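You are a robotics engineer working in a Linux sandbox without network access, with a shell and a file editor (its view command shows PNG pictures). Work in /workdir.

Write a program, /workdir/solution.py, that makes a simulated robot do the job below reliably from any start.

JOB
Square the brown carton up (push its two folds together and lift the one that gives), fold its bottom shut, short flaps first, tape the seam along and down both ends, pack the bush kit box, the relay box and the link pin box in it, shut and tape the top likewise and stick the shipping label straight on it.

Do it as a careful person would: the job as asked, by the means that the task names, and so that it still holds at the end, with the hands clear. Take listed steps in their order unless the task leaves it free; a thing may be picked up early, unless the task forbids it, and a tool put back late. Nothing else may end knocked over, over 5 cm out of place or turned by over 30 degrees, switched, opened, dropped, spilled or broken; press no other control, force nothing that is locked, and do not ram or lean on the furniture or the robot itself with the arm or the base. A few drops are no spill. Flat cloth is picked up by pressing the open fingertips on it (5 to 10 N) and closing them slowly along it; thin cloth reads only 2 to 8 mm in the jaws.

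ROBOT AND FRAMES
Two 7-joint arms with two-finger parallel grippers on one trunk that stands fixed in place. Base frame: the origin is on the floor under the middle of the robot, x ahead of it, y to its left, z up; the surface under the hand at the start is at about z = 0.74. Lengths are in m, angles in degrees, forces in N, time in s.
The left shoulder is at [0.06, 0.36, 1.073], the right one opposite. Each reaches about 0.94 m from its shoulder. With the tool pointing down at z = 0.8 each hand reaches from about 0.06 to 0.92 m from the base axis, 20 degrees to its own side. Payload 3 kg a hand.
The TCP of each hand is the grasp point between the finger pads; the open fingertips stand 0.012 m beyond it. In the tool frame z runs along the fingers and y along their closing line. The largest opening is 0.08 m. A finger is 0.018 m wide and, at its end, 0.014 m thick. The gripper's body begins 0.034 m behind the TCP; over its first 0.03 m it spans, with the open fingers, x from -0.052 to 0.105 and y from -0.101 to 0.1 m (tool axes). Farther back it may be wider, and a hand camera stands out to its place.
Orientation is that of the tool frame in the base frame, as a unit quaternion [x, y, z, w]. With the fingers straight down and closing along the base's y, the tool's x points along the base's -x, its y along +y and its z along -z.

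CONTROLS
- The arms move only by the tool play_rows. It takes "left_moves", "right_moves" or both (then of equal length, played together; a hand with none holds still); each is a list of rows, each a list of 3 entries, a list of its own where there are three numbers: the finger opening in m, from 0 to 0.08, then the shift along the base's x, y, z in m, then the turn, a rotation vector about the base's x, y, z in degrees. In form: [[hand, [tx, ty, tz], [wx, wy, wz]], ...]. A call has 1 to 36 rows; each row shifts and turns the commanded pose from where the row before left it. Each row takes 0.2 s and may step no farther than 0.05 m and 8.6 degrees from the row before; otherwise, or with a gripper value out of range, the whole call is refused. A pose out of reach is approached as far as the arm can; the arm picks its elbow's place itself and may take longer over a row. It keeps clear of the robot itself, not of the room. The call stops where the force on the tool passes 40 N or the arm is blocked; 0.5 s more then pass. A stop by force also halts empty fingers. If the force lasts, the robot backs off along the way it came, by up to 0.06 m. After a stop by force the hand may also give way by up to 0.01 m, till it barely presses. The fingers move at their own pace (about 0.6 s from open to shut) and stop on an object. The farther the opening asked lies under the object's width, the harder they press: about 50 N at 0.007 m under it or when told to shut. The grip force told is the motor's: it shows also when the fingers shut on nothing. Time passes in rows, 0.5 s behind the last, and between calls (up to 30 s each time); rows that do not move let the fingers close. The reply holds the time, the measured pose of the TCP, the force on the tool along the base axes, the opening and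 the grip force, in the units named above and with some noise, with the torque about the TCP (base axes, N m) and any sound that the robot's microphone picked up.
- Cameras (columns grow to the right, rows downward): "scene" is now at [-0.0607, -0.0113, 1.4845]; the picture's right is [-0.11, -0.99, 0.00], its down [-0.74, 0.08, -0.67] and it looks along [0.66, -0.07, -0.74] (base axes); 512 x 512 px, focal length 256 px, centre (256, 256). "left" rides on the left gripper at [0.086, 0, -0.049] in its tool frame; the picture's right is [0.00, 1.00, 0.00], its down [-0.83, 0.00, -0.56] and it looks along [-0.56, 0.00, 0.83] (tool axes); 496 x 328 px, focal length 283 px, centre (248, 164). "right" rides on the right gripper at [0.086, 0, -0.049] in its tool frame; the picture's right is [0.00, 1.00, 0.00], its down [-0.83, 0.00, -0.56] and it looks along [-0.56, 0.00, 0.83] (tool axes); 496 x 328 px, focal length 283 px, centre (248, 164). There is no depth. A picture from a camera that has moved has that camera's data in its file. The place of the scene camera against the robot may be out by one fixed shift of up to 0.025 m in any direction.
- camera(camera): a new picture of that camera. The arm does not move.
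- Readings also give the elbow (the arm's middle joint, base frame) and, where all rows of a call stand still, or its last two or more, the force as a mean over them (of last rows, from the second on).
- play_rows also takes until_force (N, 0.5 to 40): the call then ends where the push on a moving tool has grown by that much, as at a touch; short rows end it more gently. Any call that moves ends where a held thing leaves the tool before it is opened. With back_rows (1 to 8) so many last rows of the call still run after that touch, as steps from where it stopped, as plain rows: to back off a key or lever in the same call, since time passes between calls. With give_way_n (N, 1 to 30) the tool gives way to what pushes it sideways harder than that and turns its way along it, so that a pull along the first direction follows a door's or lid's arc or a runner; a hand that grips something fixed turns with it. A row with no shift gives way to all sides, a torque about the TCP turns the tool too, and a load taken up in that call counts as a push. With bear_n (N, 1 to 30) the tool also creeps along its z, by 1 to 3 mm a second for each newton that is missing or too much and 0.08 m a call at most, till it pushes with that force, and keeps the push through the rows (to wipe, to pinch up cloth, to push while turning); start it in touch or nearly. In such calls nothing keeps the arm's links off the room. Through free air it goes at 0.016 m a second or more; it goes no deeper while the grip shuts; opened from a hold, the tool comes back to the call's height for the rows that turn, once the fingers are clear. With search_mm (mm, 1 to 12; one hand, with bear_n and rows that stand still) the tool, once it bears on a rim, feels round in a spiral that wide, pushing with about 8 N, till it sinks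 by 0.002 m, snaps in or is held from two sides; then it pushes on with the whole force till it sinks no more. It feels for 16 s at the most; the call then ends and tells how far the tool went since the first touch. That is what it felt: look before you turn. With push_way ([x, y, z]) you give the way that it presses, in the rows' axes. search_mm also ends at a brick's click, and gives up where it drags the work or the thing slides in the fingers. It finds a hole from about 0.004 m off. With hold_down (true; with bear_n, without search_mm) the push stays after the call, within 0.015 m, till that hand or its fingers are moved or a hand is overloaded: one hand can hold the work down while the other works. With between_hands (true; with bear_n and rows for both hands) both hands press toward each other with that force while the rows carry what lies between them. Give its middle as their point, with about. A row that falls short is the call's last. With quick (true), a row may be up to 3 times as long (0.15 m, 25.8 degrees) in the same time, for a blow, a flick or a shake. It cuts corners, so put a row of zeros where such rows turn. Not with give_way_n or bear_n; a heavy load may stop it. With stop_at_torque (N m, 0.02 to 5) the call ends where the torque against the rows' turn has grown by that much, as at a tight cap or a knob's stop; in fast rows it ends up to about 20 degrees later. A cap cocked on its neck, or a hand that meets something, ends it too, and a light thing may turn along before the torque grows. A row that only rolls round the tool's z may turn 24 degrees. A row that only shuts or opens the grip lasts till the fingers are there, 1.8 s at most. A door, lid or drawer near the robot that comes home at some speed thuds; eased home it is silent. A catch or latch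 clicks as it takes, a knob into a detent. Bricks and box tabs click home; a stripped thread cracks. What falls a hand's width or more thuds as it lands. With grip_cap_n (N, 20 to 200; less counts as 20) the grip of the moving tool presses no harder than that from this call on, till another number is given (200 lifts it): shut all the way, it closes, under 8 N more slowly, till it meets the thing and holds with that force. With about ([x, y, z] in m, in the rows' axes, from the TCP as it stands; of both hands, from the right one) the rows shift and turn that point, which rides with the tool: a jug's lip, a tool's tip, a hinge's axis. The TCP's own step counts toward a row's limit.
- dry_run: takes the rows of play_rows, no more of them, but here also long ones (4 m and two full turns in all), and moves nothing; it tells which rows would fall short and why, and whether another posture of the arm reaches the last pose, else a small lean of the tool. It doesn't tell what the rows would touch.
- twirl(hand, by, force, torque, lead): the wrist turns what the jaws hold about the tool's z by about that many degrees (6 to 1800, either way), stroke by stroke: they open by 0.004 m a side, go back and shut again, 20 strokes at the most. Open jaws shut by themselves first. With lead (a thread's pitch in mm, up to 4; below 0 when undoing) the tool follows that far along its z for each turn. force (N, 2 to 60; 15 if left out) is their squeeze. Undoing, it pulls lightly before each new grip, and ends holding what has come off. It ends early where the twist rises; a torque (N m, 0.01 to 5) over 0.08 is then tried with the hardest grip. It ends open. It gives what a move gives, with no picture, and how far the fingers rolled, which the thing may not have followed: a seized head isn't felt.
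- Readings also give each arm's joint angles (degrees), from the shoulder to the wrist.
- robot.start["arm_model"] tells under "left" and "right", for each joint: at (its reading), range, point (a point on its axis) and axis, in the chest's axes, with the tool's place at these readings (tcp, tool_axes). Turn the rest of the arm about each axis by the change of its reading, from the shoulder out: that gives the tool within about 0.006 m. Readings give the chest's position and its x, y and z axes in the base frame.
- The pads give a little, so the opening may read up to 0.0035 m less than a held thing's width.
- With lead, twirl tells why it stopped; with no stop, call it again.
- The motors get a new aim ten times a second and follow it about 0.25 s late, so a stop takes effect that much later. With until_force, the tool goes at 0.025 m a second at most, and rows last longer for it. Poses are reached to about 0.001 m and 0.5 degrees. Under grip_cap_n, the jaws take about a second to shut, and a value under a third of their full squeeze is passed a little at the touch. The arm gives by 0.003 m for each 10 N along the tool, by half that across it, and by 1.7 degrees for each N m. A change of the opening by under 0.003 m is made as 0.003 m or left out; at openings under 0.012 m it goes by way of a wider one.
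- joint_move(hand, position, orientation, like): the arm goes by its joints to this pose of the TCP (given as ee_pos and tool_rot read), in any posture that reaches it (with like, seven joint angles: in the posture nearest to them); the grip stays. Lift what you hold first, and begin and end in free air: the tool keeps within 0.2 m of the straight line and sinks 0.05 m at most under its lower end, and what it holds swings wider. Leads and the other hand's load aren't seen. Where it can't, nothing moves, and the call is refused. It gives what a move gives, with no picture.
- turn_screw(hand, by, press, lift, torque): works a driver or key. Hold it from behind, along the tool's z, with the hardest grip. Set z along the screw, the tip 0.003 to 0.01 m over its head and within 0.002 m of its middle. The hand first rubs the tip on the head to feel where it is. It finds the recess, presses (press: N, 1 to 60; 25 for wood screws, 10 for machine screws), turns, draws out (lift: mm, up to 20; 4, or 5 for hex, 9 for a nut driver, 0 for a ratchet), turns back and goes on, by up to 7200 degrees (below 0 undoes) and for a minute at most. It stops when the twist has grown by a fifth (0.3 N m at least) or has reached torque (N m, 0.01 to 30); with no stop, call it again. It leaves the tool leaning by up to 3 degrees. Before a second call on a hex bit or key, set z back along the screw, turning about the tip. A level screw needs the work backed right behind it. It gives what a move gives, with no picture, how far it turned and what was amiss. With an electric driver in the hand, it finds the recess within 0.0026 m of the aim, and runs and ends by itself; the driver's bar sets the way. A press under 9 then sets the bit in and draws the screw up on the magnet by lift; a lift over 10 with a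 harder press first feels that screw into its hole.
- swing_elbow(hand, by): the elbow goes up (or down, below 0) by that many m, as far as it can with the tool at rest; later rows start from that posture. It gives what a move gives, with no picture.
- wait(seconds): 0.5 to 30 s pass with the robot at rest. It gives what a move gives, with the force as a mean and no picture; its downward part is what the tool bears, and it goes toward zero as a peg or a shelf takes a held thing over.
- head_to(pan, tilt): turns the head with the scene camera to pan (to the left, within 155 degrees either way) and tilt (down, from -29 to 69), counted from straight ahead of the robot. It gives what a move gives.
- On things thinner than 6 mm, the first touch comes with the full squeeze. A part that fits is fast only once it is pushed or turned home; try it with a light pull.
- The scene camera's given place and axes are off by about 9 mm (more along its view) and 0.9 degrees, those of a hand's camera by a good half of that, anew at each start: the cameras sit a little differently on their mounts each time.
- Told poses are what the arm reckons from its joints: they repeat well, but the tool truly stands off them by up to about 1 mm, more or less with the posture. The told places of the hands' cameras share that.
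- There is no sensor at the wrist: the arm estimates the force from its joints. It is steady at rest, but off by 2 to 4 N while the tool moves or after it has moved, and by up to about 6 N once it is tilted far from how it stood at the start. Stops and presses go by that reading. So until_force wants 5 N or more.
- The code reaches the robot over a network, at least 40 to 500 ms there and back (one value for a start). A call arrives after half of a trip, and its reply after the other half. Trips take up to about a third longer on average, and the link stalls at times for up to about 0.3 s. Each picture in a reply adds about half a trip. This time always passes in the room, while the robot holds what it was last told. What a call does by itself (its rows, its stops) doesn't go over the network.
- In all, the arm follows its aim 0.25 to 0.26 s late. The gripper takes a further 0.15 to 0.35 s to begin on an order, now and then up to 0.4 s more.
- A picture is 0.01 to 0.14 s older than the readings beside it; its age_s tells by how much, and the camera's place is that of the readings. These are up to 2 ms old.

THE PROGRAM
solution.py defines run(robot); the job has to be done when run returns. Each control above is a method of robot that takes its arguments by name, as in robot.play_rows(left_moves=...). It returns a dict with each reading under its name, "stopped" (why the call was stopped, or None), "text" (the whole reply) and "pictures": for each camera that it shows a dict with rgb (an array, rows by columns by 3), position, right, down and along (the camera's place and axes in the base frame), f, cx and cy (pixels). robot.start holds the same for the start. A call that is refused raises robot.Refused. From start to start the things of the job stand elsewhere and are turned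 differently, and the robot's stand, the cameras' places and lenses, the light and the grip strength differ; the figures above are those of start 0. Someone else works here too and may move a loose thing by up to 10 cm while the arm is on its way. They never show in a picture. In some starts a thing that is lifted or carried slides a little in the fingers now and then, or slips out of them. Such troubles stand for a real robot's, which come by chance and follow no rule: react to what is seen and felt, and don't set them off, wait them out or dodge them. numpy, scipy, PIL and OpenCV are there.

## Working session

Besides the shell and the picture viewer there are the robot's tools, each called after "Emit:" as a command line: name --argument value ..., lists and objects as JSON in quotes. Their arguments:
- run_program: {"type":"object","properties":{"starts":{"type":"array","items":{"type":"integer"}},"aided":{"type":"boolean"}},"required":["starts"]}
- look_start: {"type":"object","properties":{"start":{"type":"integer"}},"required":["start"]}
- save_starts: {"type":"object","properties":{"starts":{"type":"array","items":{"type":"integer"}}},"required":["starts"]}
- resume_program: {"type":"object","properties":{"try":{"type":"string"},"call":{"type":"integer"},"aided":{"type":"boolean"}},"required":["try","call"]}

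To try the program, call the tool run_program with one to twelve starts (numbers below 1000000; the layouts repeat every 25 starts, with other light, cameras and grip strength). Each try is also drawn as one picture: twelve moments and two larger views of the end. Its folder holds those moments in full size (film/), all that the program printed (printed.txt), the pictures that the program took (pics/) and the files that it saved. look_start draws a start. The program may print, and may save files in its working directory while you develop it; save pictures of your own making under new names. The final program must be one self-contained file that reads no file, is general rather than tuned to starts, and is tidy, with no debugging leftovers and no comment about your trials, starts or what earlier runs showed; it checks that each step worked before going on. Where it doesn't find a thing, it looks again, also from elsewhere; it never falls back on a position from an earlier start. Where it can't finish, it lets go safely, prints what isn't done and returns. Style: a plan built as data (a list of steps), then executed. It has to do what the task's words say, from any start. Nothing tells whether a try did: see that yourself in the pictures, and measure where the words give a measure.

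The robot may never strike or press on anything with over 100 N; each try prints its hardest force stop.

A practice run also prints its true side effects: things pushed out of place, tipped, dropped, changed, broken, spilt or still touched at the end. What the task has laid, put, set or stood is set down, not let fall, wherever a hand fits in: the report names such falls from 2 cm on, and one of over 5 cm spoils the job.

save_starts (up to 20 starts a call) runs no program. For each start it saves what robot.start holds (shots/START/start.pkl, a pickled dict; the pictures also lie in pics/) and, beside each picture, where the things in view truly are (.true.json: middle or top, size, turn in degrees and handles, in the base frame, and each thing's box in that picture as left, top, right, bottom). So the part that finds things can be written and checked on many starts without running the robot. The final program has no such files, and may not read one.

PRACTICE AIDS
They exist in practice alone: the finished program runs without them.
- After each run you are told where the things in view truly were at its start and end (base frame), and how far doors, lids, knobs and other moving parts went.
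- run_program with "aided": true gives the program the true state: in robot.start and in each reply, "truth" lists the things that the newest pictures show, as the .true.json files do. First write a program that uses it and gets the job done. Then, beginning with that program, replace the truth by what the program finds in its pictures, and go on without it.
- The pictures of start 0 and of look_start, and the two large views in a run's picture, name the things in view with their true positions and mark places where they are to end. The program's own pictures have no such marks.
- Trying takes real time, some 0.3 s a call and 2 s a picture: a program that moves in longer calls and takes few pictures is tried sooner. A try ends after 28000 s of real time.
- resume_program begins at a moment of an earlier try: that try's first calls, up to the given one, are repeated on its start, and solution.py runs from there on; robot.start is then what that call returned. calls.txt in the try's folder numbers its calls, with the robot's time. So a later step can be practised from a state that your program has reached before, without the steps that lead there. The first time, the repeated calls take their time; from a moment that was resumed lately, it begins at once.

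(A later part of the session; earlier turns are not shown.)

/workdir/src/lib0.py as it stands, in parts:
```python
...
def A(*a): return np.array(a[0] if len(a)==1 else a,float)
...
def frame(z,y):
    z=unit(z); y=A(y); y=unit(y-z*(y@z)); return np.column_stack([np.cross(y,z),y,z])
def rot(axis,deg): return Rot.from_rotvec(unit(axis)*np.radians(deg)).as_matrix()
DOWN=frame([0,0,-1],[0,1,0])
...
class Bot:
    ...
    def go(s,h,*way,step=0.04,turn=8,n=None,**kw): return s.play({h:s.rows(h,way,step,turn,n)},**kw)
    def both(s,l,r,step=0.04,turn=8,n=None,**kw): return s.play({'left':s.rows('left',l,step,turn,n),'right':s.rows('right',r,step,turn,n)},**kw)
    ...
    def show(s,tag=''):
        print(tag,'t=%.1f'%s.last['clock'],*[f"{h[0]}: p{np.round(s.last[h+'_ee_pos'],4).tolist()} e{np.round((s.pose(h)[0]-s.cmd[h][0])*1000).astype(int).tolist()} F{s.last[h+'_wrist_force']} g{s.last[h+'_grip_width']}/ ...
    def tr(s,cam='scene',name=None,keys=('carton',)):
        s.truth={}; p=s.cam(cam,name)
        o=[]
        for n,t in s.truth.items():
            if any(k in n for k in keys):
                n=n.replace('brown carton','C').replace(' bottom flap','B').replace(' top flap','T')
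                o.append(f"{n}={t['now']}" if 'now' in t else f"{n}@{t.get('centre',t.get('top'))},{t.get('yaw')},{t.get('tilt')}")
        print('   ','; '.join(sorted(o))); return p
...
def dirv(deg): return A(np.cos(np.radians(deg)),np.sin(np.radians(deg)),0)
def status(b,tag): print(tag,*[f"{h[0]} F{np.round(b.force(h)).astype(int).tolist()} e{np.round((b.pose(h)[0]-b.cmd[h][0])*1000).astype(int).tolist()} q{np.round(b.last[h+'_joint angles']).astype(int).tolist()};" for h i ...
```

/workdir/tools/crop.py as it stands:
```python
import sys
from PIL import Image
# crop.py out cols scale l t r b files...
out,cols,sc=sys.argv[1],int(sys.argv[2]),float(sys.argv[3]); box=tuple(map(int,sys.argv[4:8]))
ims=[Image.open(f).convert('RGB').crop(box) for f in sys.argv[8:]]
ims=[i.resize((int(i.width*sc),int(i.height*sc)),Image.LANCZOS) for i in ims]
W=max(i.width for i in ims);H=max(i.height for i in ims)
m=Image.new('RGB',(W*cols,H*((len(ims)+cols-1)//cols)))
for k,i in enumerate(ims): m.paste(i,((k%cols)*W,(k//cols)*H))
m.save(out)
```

```bash
cd /workdir && tools/L; r=$(ls -d runs/*/ | tail -1); python tools/crop.py view/a.png 3 1.8 90 110 420 330 $r/a45.png $r/a135.png $r/end.png; cat $r/calls.txt | tail -3| tr '\n' ';'
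```

```text
/workdir/runs/021_start0/
pre l F[-2, 1, -2] e[1, 1, 0] q[-40, 31, 51, 113, 16, 41, -3]; r F[-2, 0, -1] e[0, 0, 0] q[-18, 34, 36, 100, 21, 48, -5];
a20 l F[-2, 6, -1] e[1, 2, 1] q[-36, 32, 50, 112, 16, 39, 0]; r F[-2, -3, -3] e[1, -2, 1] q[-14, 35, 36, 99, 20, 46, -3];
    C backB=-0.0; C frontB=0.1; C left wall=92.6; C leftB=16.5; C rightB=16.5
a45 l F[-1, 6, 0] e[0, 2, 0] q[-32, 34, 49, 111, 15, 37, 2]; r F[-1, -2, -1] e[1, -2, 0] q[-12, 37, 36, 98, 20, 44, -1];
    C backB=-0.0; C frontB=0.1; C left wall=90.1; C leftB=42.3; C rightB=41.8
a10 l F[-2, 0, -2] e[0, 0, 1] q[-37, 32, 50, 112, 16, 40, -1]; r F[-2, 1, -1] e[0, 0, 1] q[-15, 35, 36, 99, 21, 46, -4];
    C backB=-0.0; C frontB=0.1; C left wall=90.0; C leftB=18.5; C rightB=18.4
a70 l F[-1, 6, 1] e[0, 2, 2] q[-30, 36, 48, 110, 15, 35, 3]; r F[-2, -3, 0] e[1, -2, 2] q[-10, 39, 35, 97, 20, 42, -1];
    C backB=-0.0; C frontB=0.1; C left wall=89.9; C leftB=62.2; C rightB=62.9
a90 l F[-2, 2, 5] e[0, -1, 3] q[-28, 38, 47, 110, 14, 34, 2]; r F[-2, -2, 5] e[1, -1, 4] q[-9, 40, 35, 97, 19, 40, -1];
    C backB=-0.0; C frontB=0.1; C left wall=89.9; C leftB=80.5; C rightB=78.2
a60 l F[-2, 1, -2] e[0, 1, 1] q[-30, 35, 48, 110, 15, 36, 2]; r F[-1, -1, -4] e[0, -1, 1] q[-10, 38, 35, 98, 20, 43, -1];
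    C backB=-0.0; C frontB=0.1; C left wall=89.9; C leftB=54.6; C rightB=54.7
a20 l F[-1, -1, -2] e[0, 1, 0] q[-36, 33, 50, 112, 15, 39, 0]; r F[-2, 0, -2] e[0, 0, 1] q[-15, 36, 37, 99, 20, 45, -3];
    C backB=-0.0; C frontB=0.1; C left wall=89.9; C leftB=39.9; C rightB=38.6
a70 l F[-1, 3, 0] e[0, 1, 1] q[-30, 36, 48, 110, 14, 35, 3]; r F[-3, -2, 1] e[0, -1, 1] q[-10, 39, 36, 97, 19, 42, 0];
    C backB=-0.0; C frontB=0.1; C left wall=89.8; C leftB=63.5; C rightB=63.2
a105 l F[-1, -2, 4] e[0, -1, 3] q[-29, 39, 47, 110, 13, 32, 2]; r F[-4, 1, 3] e[0, 1, 3] q[-10, 42, 36, 98, 19, 39, -1];
    C backB=-0.0; C frontB=0.1; C left wall=89.8; C leftB=94.3; C rightB=92.2
a120 l F[0, -2, 4] e[0, -1, 2] q[-29, 40, 46, 111, 13, 32, 1]; r F[-2, 3, 1] e[0, 1, 3] q[-10, 43, 35, 98, 19, 39, -2];
    C backB=-0.0; C frontB=0.1; C left wall=89.8; C leftB=108.9; C rightB=106.0
a135 l F[0, -4, 2] e[0, -2, 2] q[-29, 41, 46, 111, 13, 31, 0]; r F[-2, 4, 1] e[0, 2, 2] q[-10, 44, 35, 98, 18, 38, -3];
    C backB=-0.0; C frontB=0.1; C left wall=89.8; C leftB=124.4; C rightB=121.5
a110 l F[-2, 0, -2] e[0, 1, 2] q[-29, 39, 46, 111, 13, 32, 2]; r F[-2, 0, 0] e[1, -1, 2] q[-10, 42, 35, 98, 19, 39, -2];
    C backB=-0.0; C frontB=0.1; C left wall=89.8; C leftB=100.4; C rightB=99.3
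a80 l F[-1, 2, -2] e[0, 1, 1] q[-29, 37, 47, 110, 14, 34, 3]; r F[-1, 1, -2] e[0, 0, 1] q[-10, 40, 36, 97, 19, 41, 0];
    C backB=-0.0; C frontB=0.1; C left wall=89.7; C leftB=74.0; C rightB=72.7
a40 l F[-1, 1, -2] e[0, 1, 0] q[-32, 33, 49, 111, 16, 38, 2]; r F[-2, 0, -2] e[0, 0, 0] q[-12, 37, 36, 98, 20, 44, -1];
    C backB=-0.0; C frontB=0.1; C left wall=89.7; C leftB=64.1; C rightB=62.8
    C back wall=90.3; C backB=-0.0; C backT=0.5; C frontB=0.1; C frontT=0.9; C left wall=89.7; C leftB=64.1; C leftT=0.0; C right wall=89.7; C rightB=62.8; C rightT=-0.0; C@[0.615, 0.039, 0.866],-86.0,90
65 68.0 s camera;66 69.4 s play_rows;67 69.5 s camera;
```

View /workdir/view/a.png

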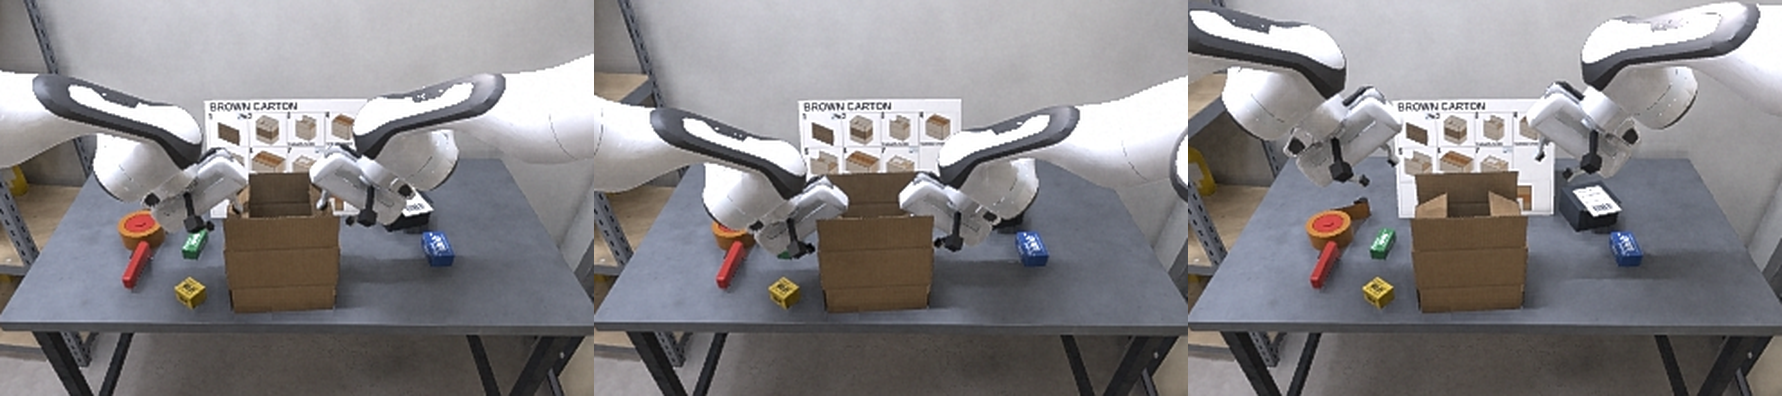

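```bash
cd /workdir && cat > src/ex14.py <<'E'
def run(robot):
    b=Bot(robot)
    u=dirv(-86); v=np.cross(Z,u); C=A(0.692,0.0445,0.916)
    K=('bottom flap','left wall','front wall','top flap')
    b.both([(A(0.55,0.35,1.12),DOWN,0.08)],[(C-v*0.0765+Z*0.16,frame(-Z,-v),0.04)]); status(b,'over')
    b.go('right',(C-v*0.0765+Z*0.055,None)); b.go('right',(None,None,0.0)); b.show('pinch')
    C2=A(0.71,0.06,0.916); R=b.cmd['right'][1]
    way=[]
    for f in np.linspace(0,1,10)[1:]:
        Q=rot(Z,-69*f); way.append((C+(C2-C)*f-Q@v*0.0765+Z*0.056,Q@R))
    b.go('right',*way); status(b,'turned'); b.go('right',(None,None,0.04)); b.go('right',(b.cmd['right'][0]+Z*0.1,None)); b.tr(name='t')
    d=dirv(25); n=dirv(115); be=np.radians(50)
    def pose(s,ang,r):
        m=-n*s
        z=m*np.sin(be)-Z*np.cos(be); x=-m*np.cos(be)-Z*np.sin(be); R=np.column_stack([x,np.cross(z,x),z])
        t=np.radians(ang); e=m*np.sin(t)+Z*np.cos(t); o=-m*np.cos(t)+Z*np.sin(t)
        tip=C2+Z*0.003-m*0.076+e*r+o*0.002
        return tip-z*0.012+x*0.009*np.clip((40-ang)/10,-1,1),R,0.08
    l,r=pose(1,-15,0.06),pose(-1,-15,0.06)
    b.both([(l[0]+Z*0.12+n*0.06,l[1],0.08)],[(r[0]+Z*0.12-n*0.06,r[1],0.08)]);b.both([l],[r]); status(b,'pre')
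    def to(ang,r,look=True):
        b.both([pose(1,ang,r)],[pose(-1,ang,r)],step=0.01); status(b,'a%d'%ang)
        if look: b.tr(name='a%d'%ang,keys=K)
    for ang,r in((10,0.06),(25,0.06),(45,0.055),(70,0.05),(90,0.05),(95,0.05),(60,0.05),(20,0.06)): to(ang,r)
E
cat src/lib0.py src/kin.py src/ex14.py > solution.py
```

```text
(no output)
```

Emit:
resume_program --try "021_start0" --call 67 --aided true

```text
start 0: the program ran to its end; ended at 98 s after 25 calls; force stops 5, the hardest at 55 N; side effects: parcel back bottom is still touched; parcel front bottom is still touched; picture: runs/022_start0/film.png
truly, at the start (base frame, m): bush kit box middle [0.807, -0.333, 0.758], turned 5.0 degrees; brown carton inside top [0.671, 0.071, 0.818], turned -97.0 degrees; relay box middle [0.65, 0.245, 0.758], turned -128.0 degrees; link pin box middle [0.824, 0.265, 0.755], turned -10.0 degrees; shipping label middle [0.933, -0.275, 0.815], turned -71.0 degrees; brown carton back bottom flap middle [0.609, -0.072, 0.751], turned to 0.0 degrees (shut 90.0, open 0.0); brown carton back wall middle [0.697, -0.083, 0.751], turned to 178.0 degrees (shut 90.0, open 0.0); brown carton left bottom flap middle [0.635, 0.111, 0.748], turned to 0.0 degrees (shut 90.0, open 0.0); brown carton back top flap middle [0.785, -0.094, 0.751], turned to 0.0 degrees (shut 90.0, open 0.0); brown carton front bottom flap middle [0.627, 0.076, 0.742], turned to 0.0 degrees (shut 90.0, open 0.0); brown carton left wall middle [0.719, 0.101, 0.748], turned to 2.0 degrees (shut 90.0, open 0.0); brown carton left top flap middle [0.804, 0.09, 0.748], turned to 0.0 degrees (shut 90.0, open 0.0); brown carton front top flap middle [0.803, 0.055, 0.742], turned to 0.0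 degrees (shut 90.0, open 0.0); label feeder middle [0.958, -0.266, 0.777], turned -71.0 degrees; red tape gun middle [0.818, 0.395, 0.769], turned -4.0 degrees
truly, at the end (base frame, m): brown carton middle [0.678, 0.126, 0.866], turned -155.0 degrees; bush kit box middle [0.807, -0.333, 0.758], turned 5.0 degrees; relay box middle [0.65, 0.245, 0.758], turned -128.0 degrees; link pin box middle [0.824, 0.265, 0.755], turned -10.0 degrees; shipping label middle [0.933, -0.275, 0.815], turned -71.0 degrees; brown carton front bottom flap middle [0.679, 0.122, 0.955], turned to 6.1 degrees (shut 90.0, open 0.0); brown carton back bottom flap middle [0.741, -0.01, 0.955], turned to 6.1 degrees (shut 90.0, open 0.0); brown carton back wall middle [0.742, -0.014, 0.866], turned to 90.1 degrees (shut 90.0, open 0.0); brown carton left bottom flap middle [0.78, 0.089, 0.93], turned to 64.0 degrees (shut 90.0, open 0.0); brown carton right bottom flap middle [0.639, 0.024, 0.93], turned to 63.0 degrees (shut 90.0, open 0.0); brown carton left wall middle [0.812, 0.103, 0.866], turned to 89.9 degrees (shut 90.0, open 0.0); brown carton right wall middle [0.609, 0.009, 0.866], turned to 89.9 degrees (shut 90.0, open 0.0); brown carton front top flap middle [0.68, 0.122, 0.778], turned to 6.2 degrees (shut 90.0, open 0.0); brown carton right top flap middle [0.609, 0.009, 0.781], turned to -0.0 degrees (shut 90.0, open 0.0); carton leaflet middle [1.053, 0.04, 0.873], turned -87.0 degrees; red tape gun middle [0.818, 0.395, 0.769], turned -4.0 degrees
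truly, parts that move: brown carton back bottom flap turns from 90 (shut) to 0 (open) degrees: 0 at the start, 0 to 6.1 on the way, 6.1 at the end; brown carton back wall turns from 90 (shut) to 0 (open) degrees: 178 at the start, 81 to 178 on the way, 90.1 at the end; brown carton left bottom flap turns from 90 (shut) to 0 (open) degrees: 0 at the start, 0 to 124.4 on the way, 64 at the end; brown carton back top flap turns from 90 (shut) to 0 (open) degrees: 0 at the start, 0 to 2.7 on the way, 0.6 at the end; brown carton front bottom flap turns from 90 (shut) to 0 (open) degrees: 0 at the start, -0.3 to 6.1 on the way, 6.1 at the end; brown carton left wall turns from 90 (shut) to 0 (open) degrees: 2 at the start, 2 to 99 on the way, 89.9 at the end; brown carton left top flap turns from 90 (shut) to 0 (open) degrees: 0 at the start, 0 to 0 on the way, 0 at the end; brown carton front top flap turns from 90 (shut) to 0 (open) degrees: 0 at the start, -1.2 to 6.2 on the way, 6.2 at the end
```

```bash
cd /workdir && tools/L; r=$(ls -d runs/*/ | tail -1); python tools/crop.py view/a.png 3 1.8 90 110 420 330 $r/a25.png $r/a90.png $r/a20.png; cat $r/calls.txt | tail -3| tr '\n' ';'
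```

```text
/workdir/runs/022_start0/
over l F[-1, -1, -1] e[0, 0, 0] q[-53, -19, 49, 124, 15, 69, -11]; r F[0, 1, 0] e[0, 0, 0] q[3, 31, 43, 84, -22, 74, -46];
pinch t=75.2 l: p[0.5503, 0.3493, 1.1197] e[0, -1, 0] F[-1.0, -1.0, -1.1] g0.0799/0.1 r: p[0.6152, 0.0392, 0.9706] e[0, 0, 0] F[-0.1, 1.5, -2.5] g0.0033/50.0
turned l F[-1, -1, -2] e[0, 0, 0] q[-53, -19, 49, 124, 15, 69, -11]; r F[-1, 1, 0] e[0, 0, 0] q[28, 58, 23, 46, -20, 79, 20];
FAR right row 3 (row 3: the arm is stretched; short by 0.034 m and 0.0 degrees)
    C back wall=91.3; C backB=-0.0; C backT=0.5; C frontB=-0.2; C frontT=0.9; C inside@[0.708, 0.062, 0.911],-155.0,None; C left wall=88.7; C leftB=64.0; C leftT=0.0; C right wall=88.7; C rightB=62.7; C rightT=-0.0; C@[0.676, 0.13
FAR right row 13 (row 13: the arm is stretched; short by 0.012 m and 5.0 degrees)
pre l F[0, 1, -2] e[0, 0, 0] q[-25, 19, 42, 122, 69, 28, -112]; r F[-2, -1, -3] e[0, 1, 0] q[-12, 68, 55, 55, 0, 77, -96];
a10 l F[-5, 9, -1] e[0, 5, 1] q[-22, 22, 41, 119, 66, 26, -109]; r F[2, -9, -1] e[2, -5, 1] q[-12, 66, 55, 58, 1, 75, -94];
    C backB=5.7; C backT=1.2; C frontB=5.9; C frontT=0.8; C left wall=89.9; C leftB=64.0; C leftT=0.0; C rightB=62.7
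a25 l F[-16, 32, 2] e[-1, 18, 2] q[-22, 23, 41, 118, 65, 25, -109]; r F[13, -31, 2] e[10, -20, 4] q[-12, 66, 55, 58, 1, 75, -95];
    C backB=6.0; C backT=2.7; C frontB=6.0; C frontT=-0.4; C left wall=89.9; C leftB=64.1; C leftT=0.0; C rightB=62.8
STOP stopped in row 2 (left hand): the force on the tool passed its limit at 48 N (the readings are from after the stop); the commanded
a45 l F[-3, 4, -2] e[0, 0, 0] q[-22, 23, 40, 118, 65, 26, -109]; r F[0, -2, -2] e[0, 0, 0] q[-12, 66, 55, 58, 1, 75, -95];
    C backB=5.6; C backT=1.5; C frontB=5.8; C frontT=-0.2; C left wall=89.9; C leftB=64.1; C leftT=0.0; C rightB=62.9
STOP stopped in row 4 (left hand): the force on the tool passed its limit at 54 N (the readings are from after the stop); the commanded
a70 l F[-3, 5, -2] e[0, 0, 0] q[-21, 25, 40, 116, 63, 25, -108]; r F[0, -4, -3] e[0, 0, 0] q[-12, 66, 54, 58, 0, 74, -95];
    C backB=5.7; C backT=1.1; C frontB=5.7; C frontT=-0.8; C left wall=89.9; C leftB=64.0; C leftT=0.0; C rightB=62.9
STOP stopped in row 4 (left hand): the force on the tool passed its limit at 48 N (the readings are from after the stop); the commanded
a90 l F[-3, 6, -2] e[0, 0, 0] q[-20, 26, 39, 116, 63, 24, -109]; r F[0, -3, -2] e[0, 0, 0] q[-12, 66, 54, 58, 0, 74, -96];
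    C backB=5.8; C backT=1.9; C frontB=5.6; C frontT=-1.1; C left wall=89.9; C leftB=64.0; C leftT=0.0; C rightB=62.9
STOP stopped in row 4 (left hand): the force on the tool passed its limit at 50 N (the readings are from after the stop); the commanded
a95 l F[-4, 6, 0] e[0, 0, 0] q[-20, 28, 39, 115, 62, 24, -109]; r F[0, -5, 0] e[0, 0, 0] q[-12, 67, 53, 58, 0, 73, -96];
    C backB=5.8; C backT=1.4; C frontB=5.6; C frontT=-0.8; C left wall=90.0; C leftB=64.0; C leftT=0.0; C rightB=62.9
STOP stopped in row 4 (left hand): the force on the tool passed its limit at 55 N (the readings are from after the stop); the commanded
a60 l F[-4, 7, 0] e[0, 0, 0] q[-20, 27, 39, 115, 62, 24, -108]; r F[0, -5, -1] e[0, 0, 0] q[-12, 66, 53, 58, 0, 73, -96];
    C backB=5.8; C backT=1.9; C frontB=5.6; C frontT=-1.0; C left wall=90.0; C leftB=64.0; C leftT=0.0; C rightB=62.8; C rightT=-0.0
a20 l F[-14, 28, 1] e[0, 12, 1] q[-22, 22, 41, 118, 66, 25, -109]; r F[13, -29, 3] e[8, -17, 3] q[-12, 66, 54, 58, 2, 75, -95];
    C backB=6.1; C backT=0.6; C frontB=6.0; C frontT=6.2; C left wall=89.9; C leftB=64.0; C leftT=0.0; C rightB=63.0
90 96.5 s camera;91 98.1 s play_rows;92 98.2 s camera;
```

View /workdir/view/a.png

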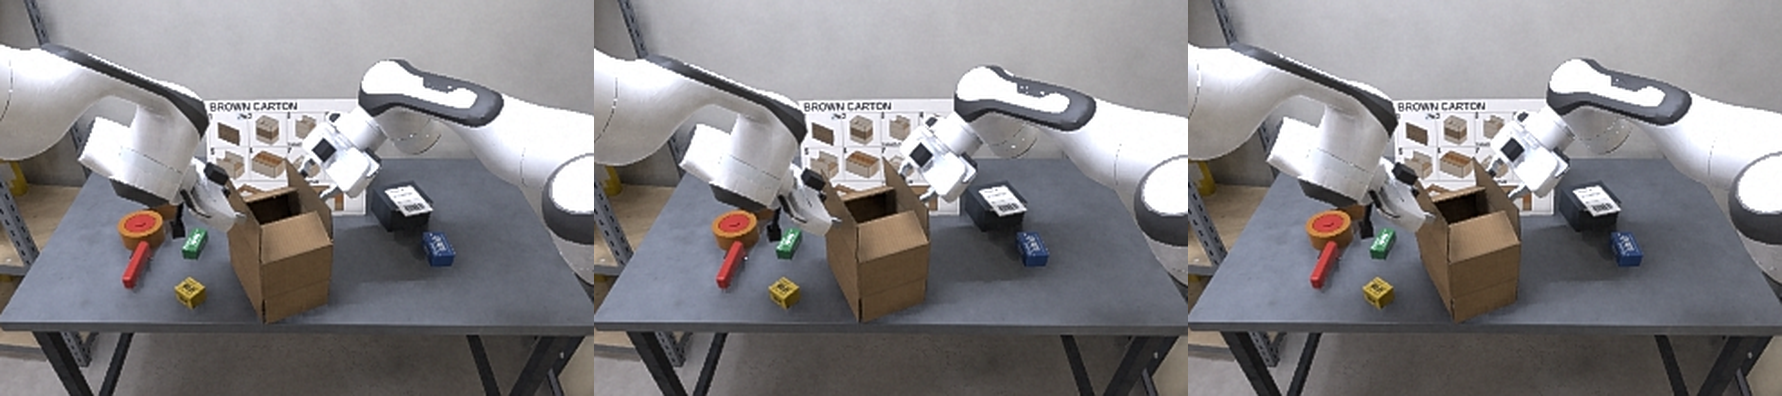

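```bash
cd /workdir && grep -n "" runs/022_start0/calls.txt | sed -n 68,77p | tr '\n' ';'; cat > src/ex15.py <<'E'
def run(robot):
    b=Bot(robot)
    K=('bottom flap','left wall','front wall')
    C2=A(0.708,0.062,0.916); d=dirv(25); n=dirv(115); be=np.radians(60)
    def pose(s,ang,r):
        m=-n*s
        z=m*np.sin(be)-Z*np.cos(be); x=-m*np.cos(be)-Z*np.sin(be); R=np.column_stack([x,np.cross(z,x),z])
        t=np.radians(ang); e=m*np.sin(t)+Z*np.cos(t); o=-m*np.cos(t)+Z*np.sin(t)
        tip=C2+Z*0.003-m*0.076+e*r+o*0.002
        return tip-z*0.012+x*0.009*np.clip((30-ang)/10,-1,1),R,0.08
    t=np.radians(22); z=n*np.sin(t)-Z*np.cos(t); x=n*np.cos(t)+Z*np.sin(t); RH=np.column_stack([x,np.cross(z,x),z])
    tip=C2+n*0.012; H=lambda h,lat=0:(tip+Z*h+n*lat-z*0.012,RH,0.08)
    l=pose(1,-15,0.06)
    b.go('right',(A(0.62,-0.1,1.12),None,0.08)); b.go('right',(A(0.62,-0.1,1.12),rot(Z,-90)@DOWN)); b.go('right',(A(0.62,-0.1,1.12),RH),H(0.12)); status(b,'over')
    b.go('left',(l[0]+Z*0.05+n*0.08,l[1],0.08))
    b.go('right',H(0.04)); b.go('right',H(0.0),step=0.01); status(b,'down'); b.tr(name='h',keys=K)
    b.go('left',l)
    def to(ang,r,h=None):
        if h: b.both([pose(1,ang,r)],[h],step=0.01)
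        else: b.go('left',pose(1,ang,r),step=0.01)
        status(b,'a%d'%ang); b.tr(name='a%d'%ang,keys=K)
    to(15,0.06); to(30,0.06); to(42,0.06); to(50,0.055,H(0.02,-0.008)); to(52,0.055,H(0.06,-0.015)); to(54,0.055,H(0.12,-0.04))
    b.go('right',H(0.15,-0.15)); to(75,0.05); to(92,0.05)
E
cat src/lib0.py src/kin.py src/ex15.py > solution.py
```

```text
68:68 72.8 s play_rows;69:69 74.0 s play_rows;70:70 75.2 s play_rows;71:71 77.8 s play_rows;72:72 79.0 s play_rows;73:73 80.5 s play_rows;74:74 80.7 s camera;75:75 84.4 s play_rows;76:76 86.2 s play_rows;77:77 87.4 s play_rows;
```

Emit:
resume_program --try "022_start0" --call 74 --aided true

```text
start 0: the program ran to its end; ended at 111 s after 25 calls; force stops 1, the hardest at 43 N; side effects: parcel front bottom is still touched; picture: runs/023_start0/film.png
truly, at the start (base frame, m): bush kit box middle [0.807, -0.333, 0.758], turned 5.0 degrees; brown carton inside top [0.671, 0.071, 0.818], turned -97.0 degrees; relay box middle [0.65, 0.245, 0.758], turned -128.0 degrees; link pin box middle [0.824, 0.265, 0.755], turned -10.0 degrees; shipping label middle [0.933, -0.275, 0.815], turned -71.0 degrees; brown carton back bottom flap middle [0.609, -0.072, 0.751], turned to 0.0 degrees (shut 90.0, open 0.0); brown carton back wall middle [0.697, -0.083, 0.751], turned to 178.0 degrees (shut 90.0, open 0.0); brown carton left bottom flap middle [0.635, 0.111, 0.748], turned to 0.0 degrees (shut 90.0, open 0.0); brown carton back top flap middle [0.785, -0.094, 0.751], turned to 0.0 degrees (shut 90.0, open 0.0); brown carton front bottom flap middle [0.627, 0.076, 0.742], turned to 0.0 degrees (shut 90.0, open 0.0); brown carton left wall middle [0.719, 0.101, 0.748], turned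 to 2.0 degrees (shut 90.0, open 0.0); brown carton left top flap middle [0.804, 0.09, 0.748], turned to 0.0 degrees (shut 90.0, open 0.0); brown carton front top flap middle [0.803, 0.055, 0.742], turned to 0.0 degrees (shut 90.0, open 0.0); label feeder middle [0.958, -0.266, 0.777], turned -71.0 degrees; red tape gun middle [0.818, 0.395, 0.769], turned -4.0 degrees
truly, at the end (base frame, m): brown carton middle [0.692, 0.073, 0.866], turned -155.0 degrees; bush kit box middle [0.807, -0.333, 0.758], turned 5.0 degrees; brown carton inside top [0.725, 0.004, 0.911], turned -155.0 degrees; relay box middle [0.65, 0.245, 0.758], turned -128.0 degrees; link pin box middle [0.824, 0.265, 0.755], turned -10.0 degrees; shipping label middle [0.933, -0.275, 0.815], turned -71.0 degrees; brown carton front bottom flap middle [0.692, 0.072, 0.955], turned to 1.5 degrees (shut 90.0, open 0.0); brown carton left bottom flap middle [0.792, 0.036, 0.93], turned to 64.0 degrees (shut 90.0, open 0.0); brown carton back bottom flap middle [0.753, -0.068, 0.955], turned to -0.0 degrees (shut 90.0, open 0.0); brown carton right bottom flap middle [0.652, -0.032, 0.931], turned to 62.8 degrees (shut 90.0, open 0.0); brown carton left wall middle [0.824, 0.05, 0.866], turned to 88.0 degrees (shut 90.0, open 0.0); brown carton front top flap middle [0.692, 0.073, 0.778], turned to 0.6 degrees (shut 90.0, open 0.0); brown carton right wall middle [0.621, -0.045, 0.866], turned to 88.0 degrees (shut 90.0, open 0.0); brown carton back wall middle [0.753, -0.068, 0.866], turned to 92.0 degrees (shut 90.0, open 0.0); brown carton left top flap middle [0.824, 0.05, 0.782], turned to 0.0 degrees (shut 90.0, open 0.0); brown carton right top flap middle [0.621, -0.045, 0.782], turned to -0.0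 degrees (shut 90.0, open 0.0)
truly, parts that move: brown carton back bottom flap turns from 90 (shut) to 0 (open) degrees: 0 at the start, 0 to 0 on the way, -0 at the end; brown carton back wall turns from 90 (shut) to 0 (open) degrees: 178 at the start, 90.3 to 178 on the way, 92 at the end; brown carton left bottom flap turns from 90 (shut) to 0 (open) degrees: 0 at the start, 0 to 99.6 on the way, 64 at the end; brown carton back top flap turns from 90 (shut) to 0 (open) degrees: 0 at the start, 0 to 0 on the way, 0 at the end; brown carton front bottom flap turns from 90 (shut) to 0 (open) degrees: 0 at the start, -0.3 to 14.5 on the way, 1.5 at the end; brown carton left wall turns from 90 (shut) to 0 (open) degrees: 2 at the start, 2 to 89.7 on the way, 88 at the end; brown carton left top flap turns from 90 (shut) to 0 (open) degrees: 0 at the start, 0 to 0 on the way, 0 at the end; brown carton front top flap turns from 90 (shut) to 0 (open) degrees: 0 at the start, 0 to 1.1 on the way, 0.6 at the end
```

```bash
cd /workdir && tools/L; r=$(ls -d runs/*/ | tail -1); python tools/crop.py view/a.png 3 1.8 90 110 420 330 $r/h.png $r/a42.png $r/a92.png; cat $r/calls.txt | tail -3| tr '\n' ';'
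```

```text
/workdir/runs/023_start0/
over l F[-2, -1, -1] e[0, 0, 0] q[-53, -19, 49, 124, 15, 69, -11]; r F[-1, -1, -1] e[0, -1, 0] q[17, 48, 21, 54, 6, 77, 95];
down l F[0, 2, -2] e[0, 0, -1] q[-30, 5, 33, 130, 83, 48, -125]; r F[1, 1, 1] e[0, 0, 1] q[17, 52, 20, 65, 7, 63, 91];
    C backB=-0.0; C frontB=-0.2; C left wall=87.9; C leftB=91.0; C rightB=90.8
a15 l F[-3, 6, -2] e[1, 2, 0] q[-21, 23, 38, 118, 86, 32, -127]; r F[1, -2, 2] e[0, -2, 1] q[17, 52, 20, 65, 7, 63, 91];
    C backB=-0.0; C frontB=9.3; C left wall=87.4; C leftB=91.5; C rightB=91.3
a30 l F[-4, 9, -1] e[0, 4, 0] q[-19, 24, 38, 116, 85, 30, -126]; r F[2, -4, 2] e[1, -3, 2] q[16, 52, 20, 65, 7, 63, 91];
    C backB=-0.0; C frontB=13.0; C left wall=87.4; C leftB=94.1; C rightB=93.6
a42 l F[-11, 18, 2] e[0, 9, 1] q[-18, 26, 39, 114, 86, 29, -127]; r F[5, -15, -1] e[5, -9, 1] q[15, 52, 21, 65, 8, 64, 90];
    C backB=-0.0; C frontB=14.5; C left wall=87.4; C leftB=94.6; C rightB=94.0
a50 l F[-12, 17, 24] e[0, 7, 10] q[-18, 26, 39, 114, 86, 29, -127]; r F[8, -12, -26] e[3, -9, -15] q[16, 52, 19, 64, 6, 65, 91];
    C backB=-0.0; C frontB=4.7; C left wall=88.5; C leftB=99.5; C rightB=96.2
STOP stopped in row 3 (left hand): the force on the tool passed its limit at 43 N (the readings are from after the stop) (hand on the o
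a52 l F[0, 3, -2] e[0, 0, 0] q[-18, 26, 39, 114, 86, 29, -127]; r F[0, -3, 0] e[0, 0, 0] q[16, 51, 19, 64, 6, 67, 92];
    C backB=-0.0; C frontB=2.6; C left wall=88.2; C leftB=79.9; C rightB=79.7
a54 l F[-1, 1, -2] e[0, 2, 0] q[-16, 28, 38, 113, 85, 27, -127]; r F[0, 2, -2] e[-1, 2, -1] q[15, 47, 20, 55, 8, 78, 91];
    C backB=-0.0; C frontB=1.5; C left wall=88.1; C leftB=64.1; C rightB=62.8
a75 l F[0, 2, -2] e[0, 1, -1] q[-16, 31, 38, 112, 86, 26, -130]; r F[-2, 1, -2] e[-1, 3, -1] q[9, 52, 18, 41, 8, 90, 85];
    C backB=-0.0; C frontB=1.5; C left wall=88.1; C leftB=64.0; C rightB=62.8
a92 l F[-1, 3, -2] e[0, 1, 0] q[-15, 33, 38, 111, 87, 25, -132]; r F[-1, 1, -2] e[-1, 3, -1] q[9, 52, 18, 41, 8, 90, 85];
    C backB=-0.0; C frontB=1.5; C left wall=88.0; C leftB=64.0; C rightB=62.8
97 109.9 s camera;98 111.1 s play_rows;99 111.2 s camera;
```

View /workdir/view/a.png

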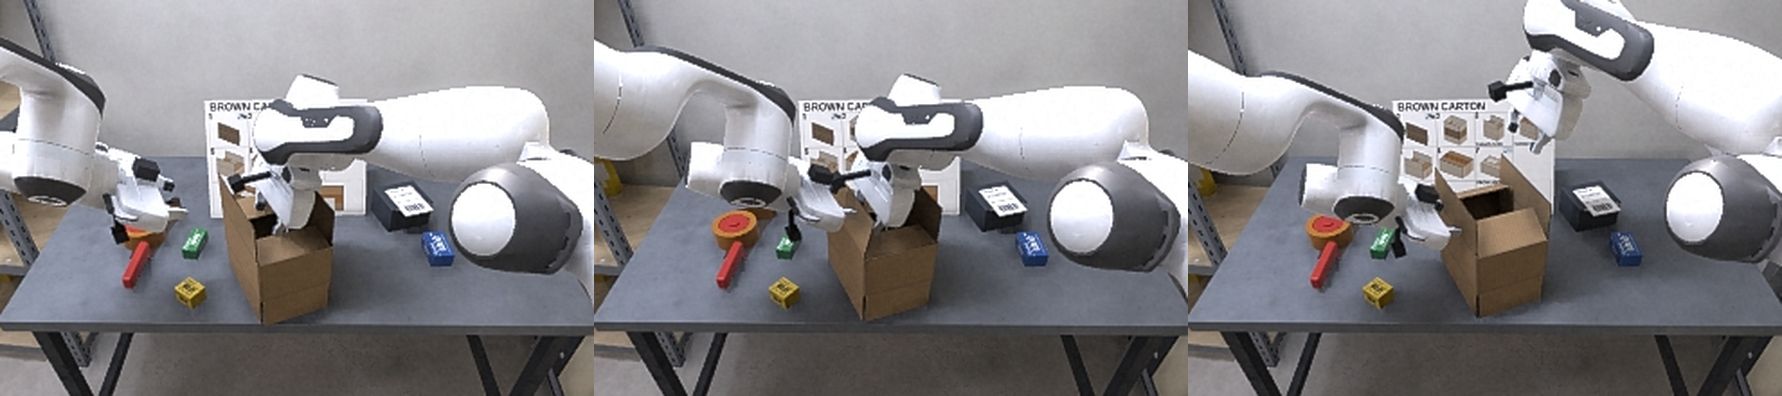

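```bash
cd /workdir && cat > src/ex16.py <<'E'
def run(robot):
    b=Bot(robot)
    u=dirv(-86); v=np.cross(Z,u); C=A(0.692,0.0445,0.9175)
    K=('bottom flap','left wall','front wall')
    def hand(s,k,a,bb,depth,tilt=20):
        # a,bb: (lateral,height) of the two finger centres from the long flap's hinge
        e=u*s; m=v*k; H=C-e*0.11-m*0.0755+e*depth
        Pa=H+m*a[0]+Z*a[1]; Pb=H+m*bb[0]+Z*bb[1]; L=np.linalg.norm(Pb-Pa); y=(Pb-Pa)/L
        up=np.cross(y,e); up*=np.sign(up[2]+1e-9*(up@m)); t=np.radians(tilt)
        z=e*np.cos(t)-up*np.sin(t); x=(up*np.cos(t)+e*np.sin(t))*(-k)
        return (Pa+Pb)/2-z*0.006,np.column_stack([x,np.cross(z,x),z]),float(np.clip(L-0.014,0,0.08))
    def to(tag,k,a,bb,depth,look=True,tilt=20,**kw):
        b.both([hand(1,k,a,bb,depth,tilt)],[hand(-1,k,a,bb,depth,tilt)],**{'step':0.008,'turn':4,**kw}); status(b,tag)
        if look: b.tr(name=tag+'_%d'%k,keys=K)
    def B(g,r=0.058): g=np.radians(g); return A(r*np.sin(g)-0.011*np.cos(g),r*np.cos(g)+0.011*np.sin(g))
    for k in (1,-1):
        D=A(-0.081,0.047)
        a=A(0.058,0.13); to('up',k,a,a+D,-0.06,False,step=0.04,turn=8)
        if k==1:
            a=A(0.058,0.055); to('pre',k,a,a+D,-0.025,False,step=0.03)
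            for h,dp in((0.05,0.012),(0.032,0.022),(0.006,0.02)):
                a=A(0.058,h); to('s%d'%(h*1000),k,a,a+D,dp)
        else:
            a=A(0.058,0.025); to('pre',k,a,a+D,-0.025,False,step=0.03); to('in',k,a,a+D,0.02,False); a=A(0.058,0.006); to('s',k,a,a+D,0.02)
        for g in(0,20,38): to('g%d'%g,k,a,B(g),0.02)
        to('g50',k,A(0.085,0.025),B(50,0.055),0.02)
        to('g70',k,A(0.10,0.025),B(70,0.055),0.02)
        to('g92',k,A(0.10,0.022 if k==1 else 0.015),B(92,0.055),0.02)
        to('g60',k,A(0.10,0.04),B(55,0.055),0.02,False)
        to('g30',k,A(0.09,0.06),B(25,0.06),0.02,False)
        to('out',k,A(0.09,0.06),B(25,0.06),-0.05,step=0.02)
E
cat src/lib0.py src/kin.py src/ex16.py > solution.py
```

```text
(no output)
```

Emit:
resume_program --try "019_start0" --call 36 --aided true

```text
start 0: the program ran to its end; ended at 94 s after 45 calls; force stops 0; side effects: none; picture: runs/024_start0/film.png
truly, at the start (base frame, m): bush kit box middle [0.807, -0.333, 0.758], turned 5.0 degrees; brown carton inside top [0.671, 0.071, 0.818], turned -97.0 degrees; relay box middle [0.65, 0.245, 0.758], turned -128.0 degrees; link pin box middle [0.824, 0.265, 0.755], turned -10.0 degrees; shipping label middle [0.933, -0.275, 0.815], turned -71.0 degrees; brown carton back bottom flap middle [0.609, -0.072, 0.751], turned to 0.0 degrees (shut 90.0, open 0.0); brown carton back wall middle [0.697, -0.083, 0.751], turned to 178.0 degrees (shut 90.0, open 0.0); brown carton left bottom flap middle [0.635, 0.111, 0.748], turned to 0.0 degrees (shut 90.0, open 0.0); brown carton back top flap middle [0.785, -0.094, 0.751], turned to 0.0 degrees (shut 90.0, open 0.0); brown carton front bottom flap middle [0.627, 0.076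, 0.742], turned to 0.0 degrees (shut 90.0, open 0.0); brown carton left wall middle [0.719, 0.101, 0.748], turned to 2.0 degrees (shut 90.0, open 0.0); brown carton left top flap middle [0.804, 0.09, 0.748], turned to 0.0 degrees (shut 90.0, open 0.0); brown carton front top flap middle [0.803, 0.055, 0.742], turned to 0.0 degrees (shut 90.0, open 0.0); label feeder middle [0.958, -0.266, 0.777], turned -71.0 degrees; red tape gun middle [0.818, 0.395, 0.769], turned -4.0 degrees
truly, at the end (base frame, m): brown carton middle [0.64, 0.041, 0.866], turned -86.0 degrees; bush kit box middle [0.807, -0.333, 0.758], turned 5.0 degrees; brown carton inside top [0.717, 0.047, 0.911], turned -86.0 degrees; relay box middle [0.65, 0.245, 0.758], turned -128.0 degrees; link pin box middle [0.824, 0.265, 0.755], turned -10.0 degrees; brown carton right bottom flap middle [0.723, -0.032, 0.931], turned to 61.9 degrees (shut 90.0, open 0.0); brown carton left bottom flap middle [0.711, 0.122, 0.928], turned to 67.5 degrees (shut 90.0, open 0.0); brown carton left wall middle [0.709, 0.158, 0.866], turned to 89.6 degrees (shut 90.0, open 0.0); brown carton right wall middle [0.725, -0.065, 0.866], turned to 89.6 degrees (shut 90.0, open 0.0); brown carton front bottom flap middle [0.644, 0.041, 0.955], turned to 6.1 degrees (shut 90.0, open 0.0); brown carton back bottom flap middle [0.795, 0.051, 0.955], turned to -1.2 degrees (shut 90.0, open 0.0); brown carton left top flap middle [0.709, 0.158, 0.782], turned to 0.0 degrees (shut 90.0, open 0.0); brown carton right top flap middle [0.725, -0.065, 0.782], turned to -0.0 degrees (shut 90.0, open 0.0); brown carton back wall middle [0.794, 0.051, 0.866], turned to 90.4 degrees (shut 90.0, open 0.0); brown carton front top flap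 middle [0.641, 0.041, 0.778], turned to 0.9 degrees (shut 90.0, open 0.0); red tape gun middle [0.818, 0.395, 0.769], turned -4.0 degrees
truly, parts that move: brown carton back bottom flap turns from 90 (shut) to 0 (open) degrees: 0 at the start, -2.8 to 0 on the way, -1.2 at the end; brown carton back wall turns from 90 (shut) to 0 (open) degrees: 178 at the start, 81 to 178 on the way, 90.4 at the end; brown carton left bottom flap turns from 90 (shut) to 0 (open) degrees: 0 at the start, 0 to 92.7 on the way, 67.5 at the end; brown carton back top flap turns from 90 (shut) to 0 (open) degrees: 0 at the start, -0.6 to 3.3 on the way, 0.4 at the end; brown carton front bottom flap turns from 90 (shut) to 0 (open) degrees: 0 at the start, -2.5 to 33.4 on the way, 6.1 at the end; brown carton left wall turns from 90 (shut) to 0 (open) degrees: 2 at the start, 2 to 99 on the way, 89.6 at the end; brown carton left top flap turns from 90 (shut) to 0 (open) degrees: 0 at the start, 0 to 0 on the way, 0 at the end; brown carton front top flap turns from 90 (shut) to 0 (open) degrees: 0 at the start, -1.7 to 3.3 on the way, 0.9 at the end
```

```bash
cd /workdir && tools/L; r=$(ls -d runs/*/ | tail -1); python tools/crop.py view/a.png 3 1.8 90 110 420 330 $r/s6_1.png $r/g38_1.png $r/out_1.png $r/s_-1.png $r/g70_-1.png $r/out_-1.png; cat $r/calls.txt | tail -3| tr '\n' ';'
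```

```text
/workdir/runs/024_start0/
up l F[-2, 1, -2] e[1, 0, 0] q[-64, 33, 69, 115, 47, 67, -87]; r F[-2, 2, -1] e[0, 1, 0] q[-48, 41, 64, 104, 40, 67, -81];
pre l F[-1, 3, -2] e[0, -1, 0] q[-55, 41, 63, 116, 46, 59, -92]; r F[-2, 1, -2] e[1, 0, 0] q[-41, 48, 60, 105, 39, 60, -86];
s50 l F[-2, 8, -3] e[1, 3, 0] q[-51, 42, 63, 116, 47, 54, -92]; r F[-1, -6, -2] e[1, -2, 0] q[-38, 49, 60, 105, 40, 56, -85];
    C backB=-0.0; C frontB=0.1; C left wall=93.7; C leftB=22.1; C rightB=20.4
s32 l F[-2, 4, 8] e[1, 0, 3] q[-49, 44, 62, 115, 47, 52, -93]; r F[-2, -1, 7] e[0, 1, 4] q[-36, 51, 60, 104, 39, 54, -87];
    C backB=-0.4; C frontB=-0.4; C left wall=93.7; C leftB=46.3; C rightB=45.9
s6 l F[-2, -6, 14] e[-1, -5, 5] q[-47, 47, 60, 114, 46, 52, -96]; r F[-3, 8, 9] e[-1, 5, 6] q[-34, 54, 58, 103, 38, 54, -89];
    C backB=-2.8; C frontB=-2.5; C left wall=92.7; C leftB=80.7; C rightB=79.8
g0 l F[-3, -4, 3] e[-1, -3, 1] q[-45, 48, 58, 112, 45, 56, -88]; r F[-1, 5, 4] e[0, 3, 3] q[-32, 55, 56, 100, 38, 58, -81];
    C backB=-1.3; C frontB=6.3; C left wall=92.0; C leftB=92.7; C rightB=88.4
g20 l F[-5, 0, 6] e[0, -1, 3] q[-43, 50, 55, 107, 44, 60, -78]; r F[-4, 4, 4] e[-1, 2, 3] q[-30, 57, 54, 94, 38, 64, -71];
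    C backB=-1.3; C frontB=20.4; C left wall=91.5; C leftB=90.1; C rightB=87.8
g38 l F[-2, 0, 8] e[0, -1, 3] q[-40, 52, 53, 103, 44, 64, -68]; r F[-1, 2, 5] e[0, 1, 3] q[-27, 59, 52, 89, 38, 68, -62];
    C backB=-1.2; C frontB=33.4; C left wall=91.0; C leftB=86.3; C rightB=86.7
g50 l F[-2, 1, -3] e[0, 0, 0] q[-44, 50, 59, 108, 42, 49, -100]; r F[-4, 0, 0] e[0, -1, 1] q[-31, 57, 57, 96, 35, 53, -93];
    C backB=-1.2; C frontB=10.6; C left wall=89.6; C leftB=76.7; C rightB=73.8
g70 l F[-2, 2, -2] e[0, 0, 0] q[-45, 52, 61, 109, 42, 42, -115]; r F[-3, 0, -2] e[1, 0, 1] q[-32, 58, 59, 97, 33, 45, -107];
    C backB=-1.2; C frontB=10.5; C left wall=89.6; C leftB=76.4; C rightB=73.5
g92 l F[-2, 2, -3] e[1, 0, 1] q[-49, 58, 67, 113, 42, 29, -137]; r F[-2, 2, -2] e[0, -1, 2] q[-36, 63, 65, 102, 32, 33, -129];
    C backB=-1.2; C frontB=10.1; C left wall=89.6; C leftB=76.0; C rightB=73.1
g60 l F[-1, 2, -4] e[1, 0, 1] q[-48, 51, 64, 112, 42, 39, -118]; r F[-3, 3, -2] e[1, 0, 1] q[-35, 57, 62, 100, 34, 42, -111];
g30 l F[-1, 2, -4] e[1, 0, 1] q[-51, 48, 68, 116, 44, 38, -119]; r F[-3, 0, -2] e[1, 0, 1] q[-38, 54, 65, 105, 35, 40, -112];
out l F[0, 1, -3] e[0, 0, 1] q[-59, 46, 67, 117, 42, 45, -120]; r F[-3, 1, -2] e[1, -1, 2] q[-45, 53, 64, 106, 34, 47, -113];
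    C backB=-1.2; C frontB=10.1; C left wall=89.6; C leftB=75.9; C rightB=72.9
up l F[0, 1, -3] e[0, 1, 1] q[-43, 31, 50, 104, 63, 54, 31]; r F[-2, 1, -2] e[0, 0, 2] q[-28, 39, 45, 92, 58, 55, 36];
pre l F[-1, 2, -2] e[-1, 1, 1] q[-38, 43, 48, 104, 64, 45, 21]; r F[-3, 1, -3] e[0, 1, 1] q[-23, 49, 44, 91, 59, 48, 27];
in l F[-1, 3, -2] e[0, 1, 1] q[-33, 44, 49, 102, 65, 41, 22]; r F[-4, 2, -4] e[0, 0, 2] q[-19, 50, 44, 90, 60, 44, 28];
s l F[-1, 1, 4] e[-1, 0, 3] q[-33, 46, 49, 102, 65, 41, 20]; r F[-4, 3, 4] e[0, 1, 5] q[-18, 52, 44, 89, 60, 44, 27];
    C backB=-1.2; C frontB=10.0; C left wall=89.6; C leftB=89.4; C rightB=85.1
g0 l F[2, 1, 2] e[0, 0, 4] q[-35, 46, 51, 104, 68, 39, 11]; r F[-3, 2, 3] e[0, 1, 4] q[-21, 52, 46, 92, 63, 41, 18];
    C backB=-1.2; C frontB=10.0; C left wall=89.6; C leftB=88.6; C rightB=85.1
g20 l F[1, 2, 3] e[-1, 0, 4] q[-39, 47, 55, 107, 74, 36, -5]; r F[-2, 2, 4] e[1, 1, 5] q[-25, 53, 52, 96, 66, 37, 3];
    C backB=-1.2; C frontB=8.2; C left wall=89.6; C leftB=87.9; C rightB=83.0
g38 l F[1, 1, 3] e[-1, 0, 4] q[-42, 50, 59, 110, 78, 34, -20]; r F[-1, 2, 3] e[1, 0, 5] q[-28, 55, 56, 99, 70, 35, -12];
    C backB=-1.2; C frontB=8.7; C left wall=89.5; C leftB=87.8; C rightB=82.9
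g50 l F[0, 1, -4] e[0, 1, 2] q[-36, 41, 50, 110, 66, 42, 28]; r F[-4, 1, -3] e[1, 1, 2] q[-22, 47, 46, 98, 61, 44, 34];
    C backB=-1.2; C frontB=9.5; C left wall=89.5; C leftB=76.0; C rightB=71.2
g70 l F[1, 1, -2] e[-1, 1, 2] q[-34, 40, 47, 109, 62, 48, 47]; r F[-4, 1, -2] e[1, 0, 2] q[-20, 46, 42, 97, 58, 50, 52];
    C backB=-1.2; C frontB=9.3; C left wall=89.5; C leftB=75.6; C rightB=70.7
g92 l F[-1, 2, 3] e[0, 2, 4] q[-32, 41, 43, 107, 59, 52, 59]; r F[-2, 0, 2] e[1, 1, 4] q[-18, 48, 39, 94, 55, 55, 64];
    C backB=-1.2; C frontB=10.0; C left wall=89.5; C leftB=78.2; C rightB=77.3
g60 l F[-2, 0, -4] e[0, 0, 2] q[-33, 39, 46, 107, 61, 50, 53]; r F[-1, 0, -3] e[1, 1, 2] q[-19, 45, 41, 96, 56, 53, 58];
g30 l F[-2, 2, -4] e[0, 1, 2] q[-31, 39, 44, 104, 58, 53, 58]; r F[-3, 0, -3] e[1, 0, 2] q[-18, 46, 40, 91, 54, 55, 63];
out l F[0, 2, -3] e[0, 0, 2] q[-38, 38, 43, 105, 56, 59, 57]; r F[-3, 1, -1] e[0, 0, 2] q[-23, 44, 38, 92, 53, 62, 61];
    C backB=-1.2; C frontB=6.1; C left wall=89.6; C leftB=67.5; C rightB=61.9
79 92.3 s play_rows;80 93.8 s play_rows;81 93.9 s camera;
```

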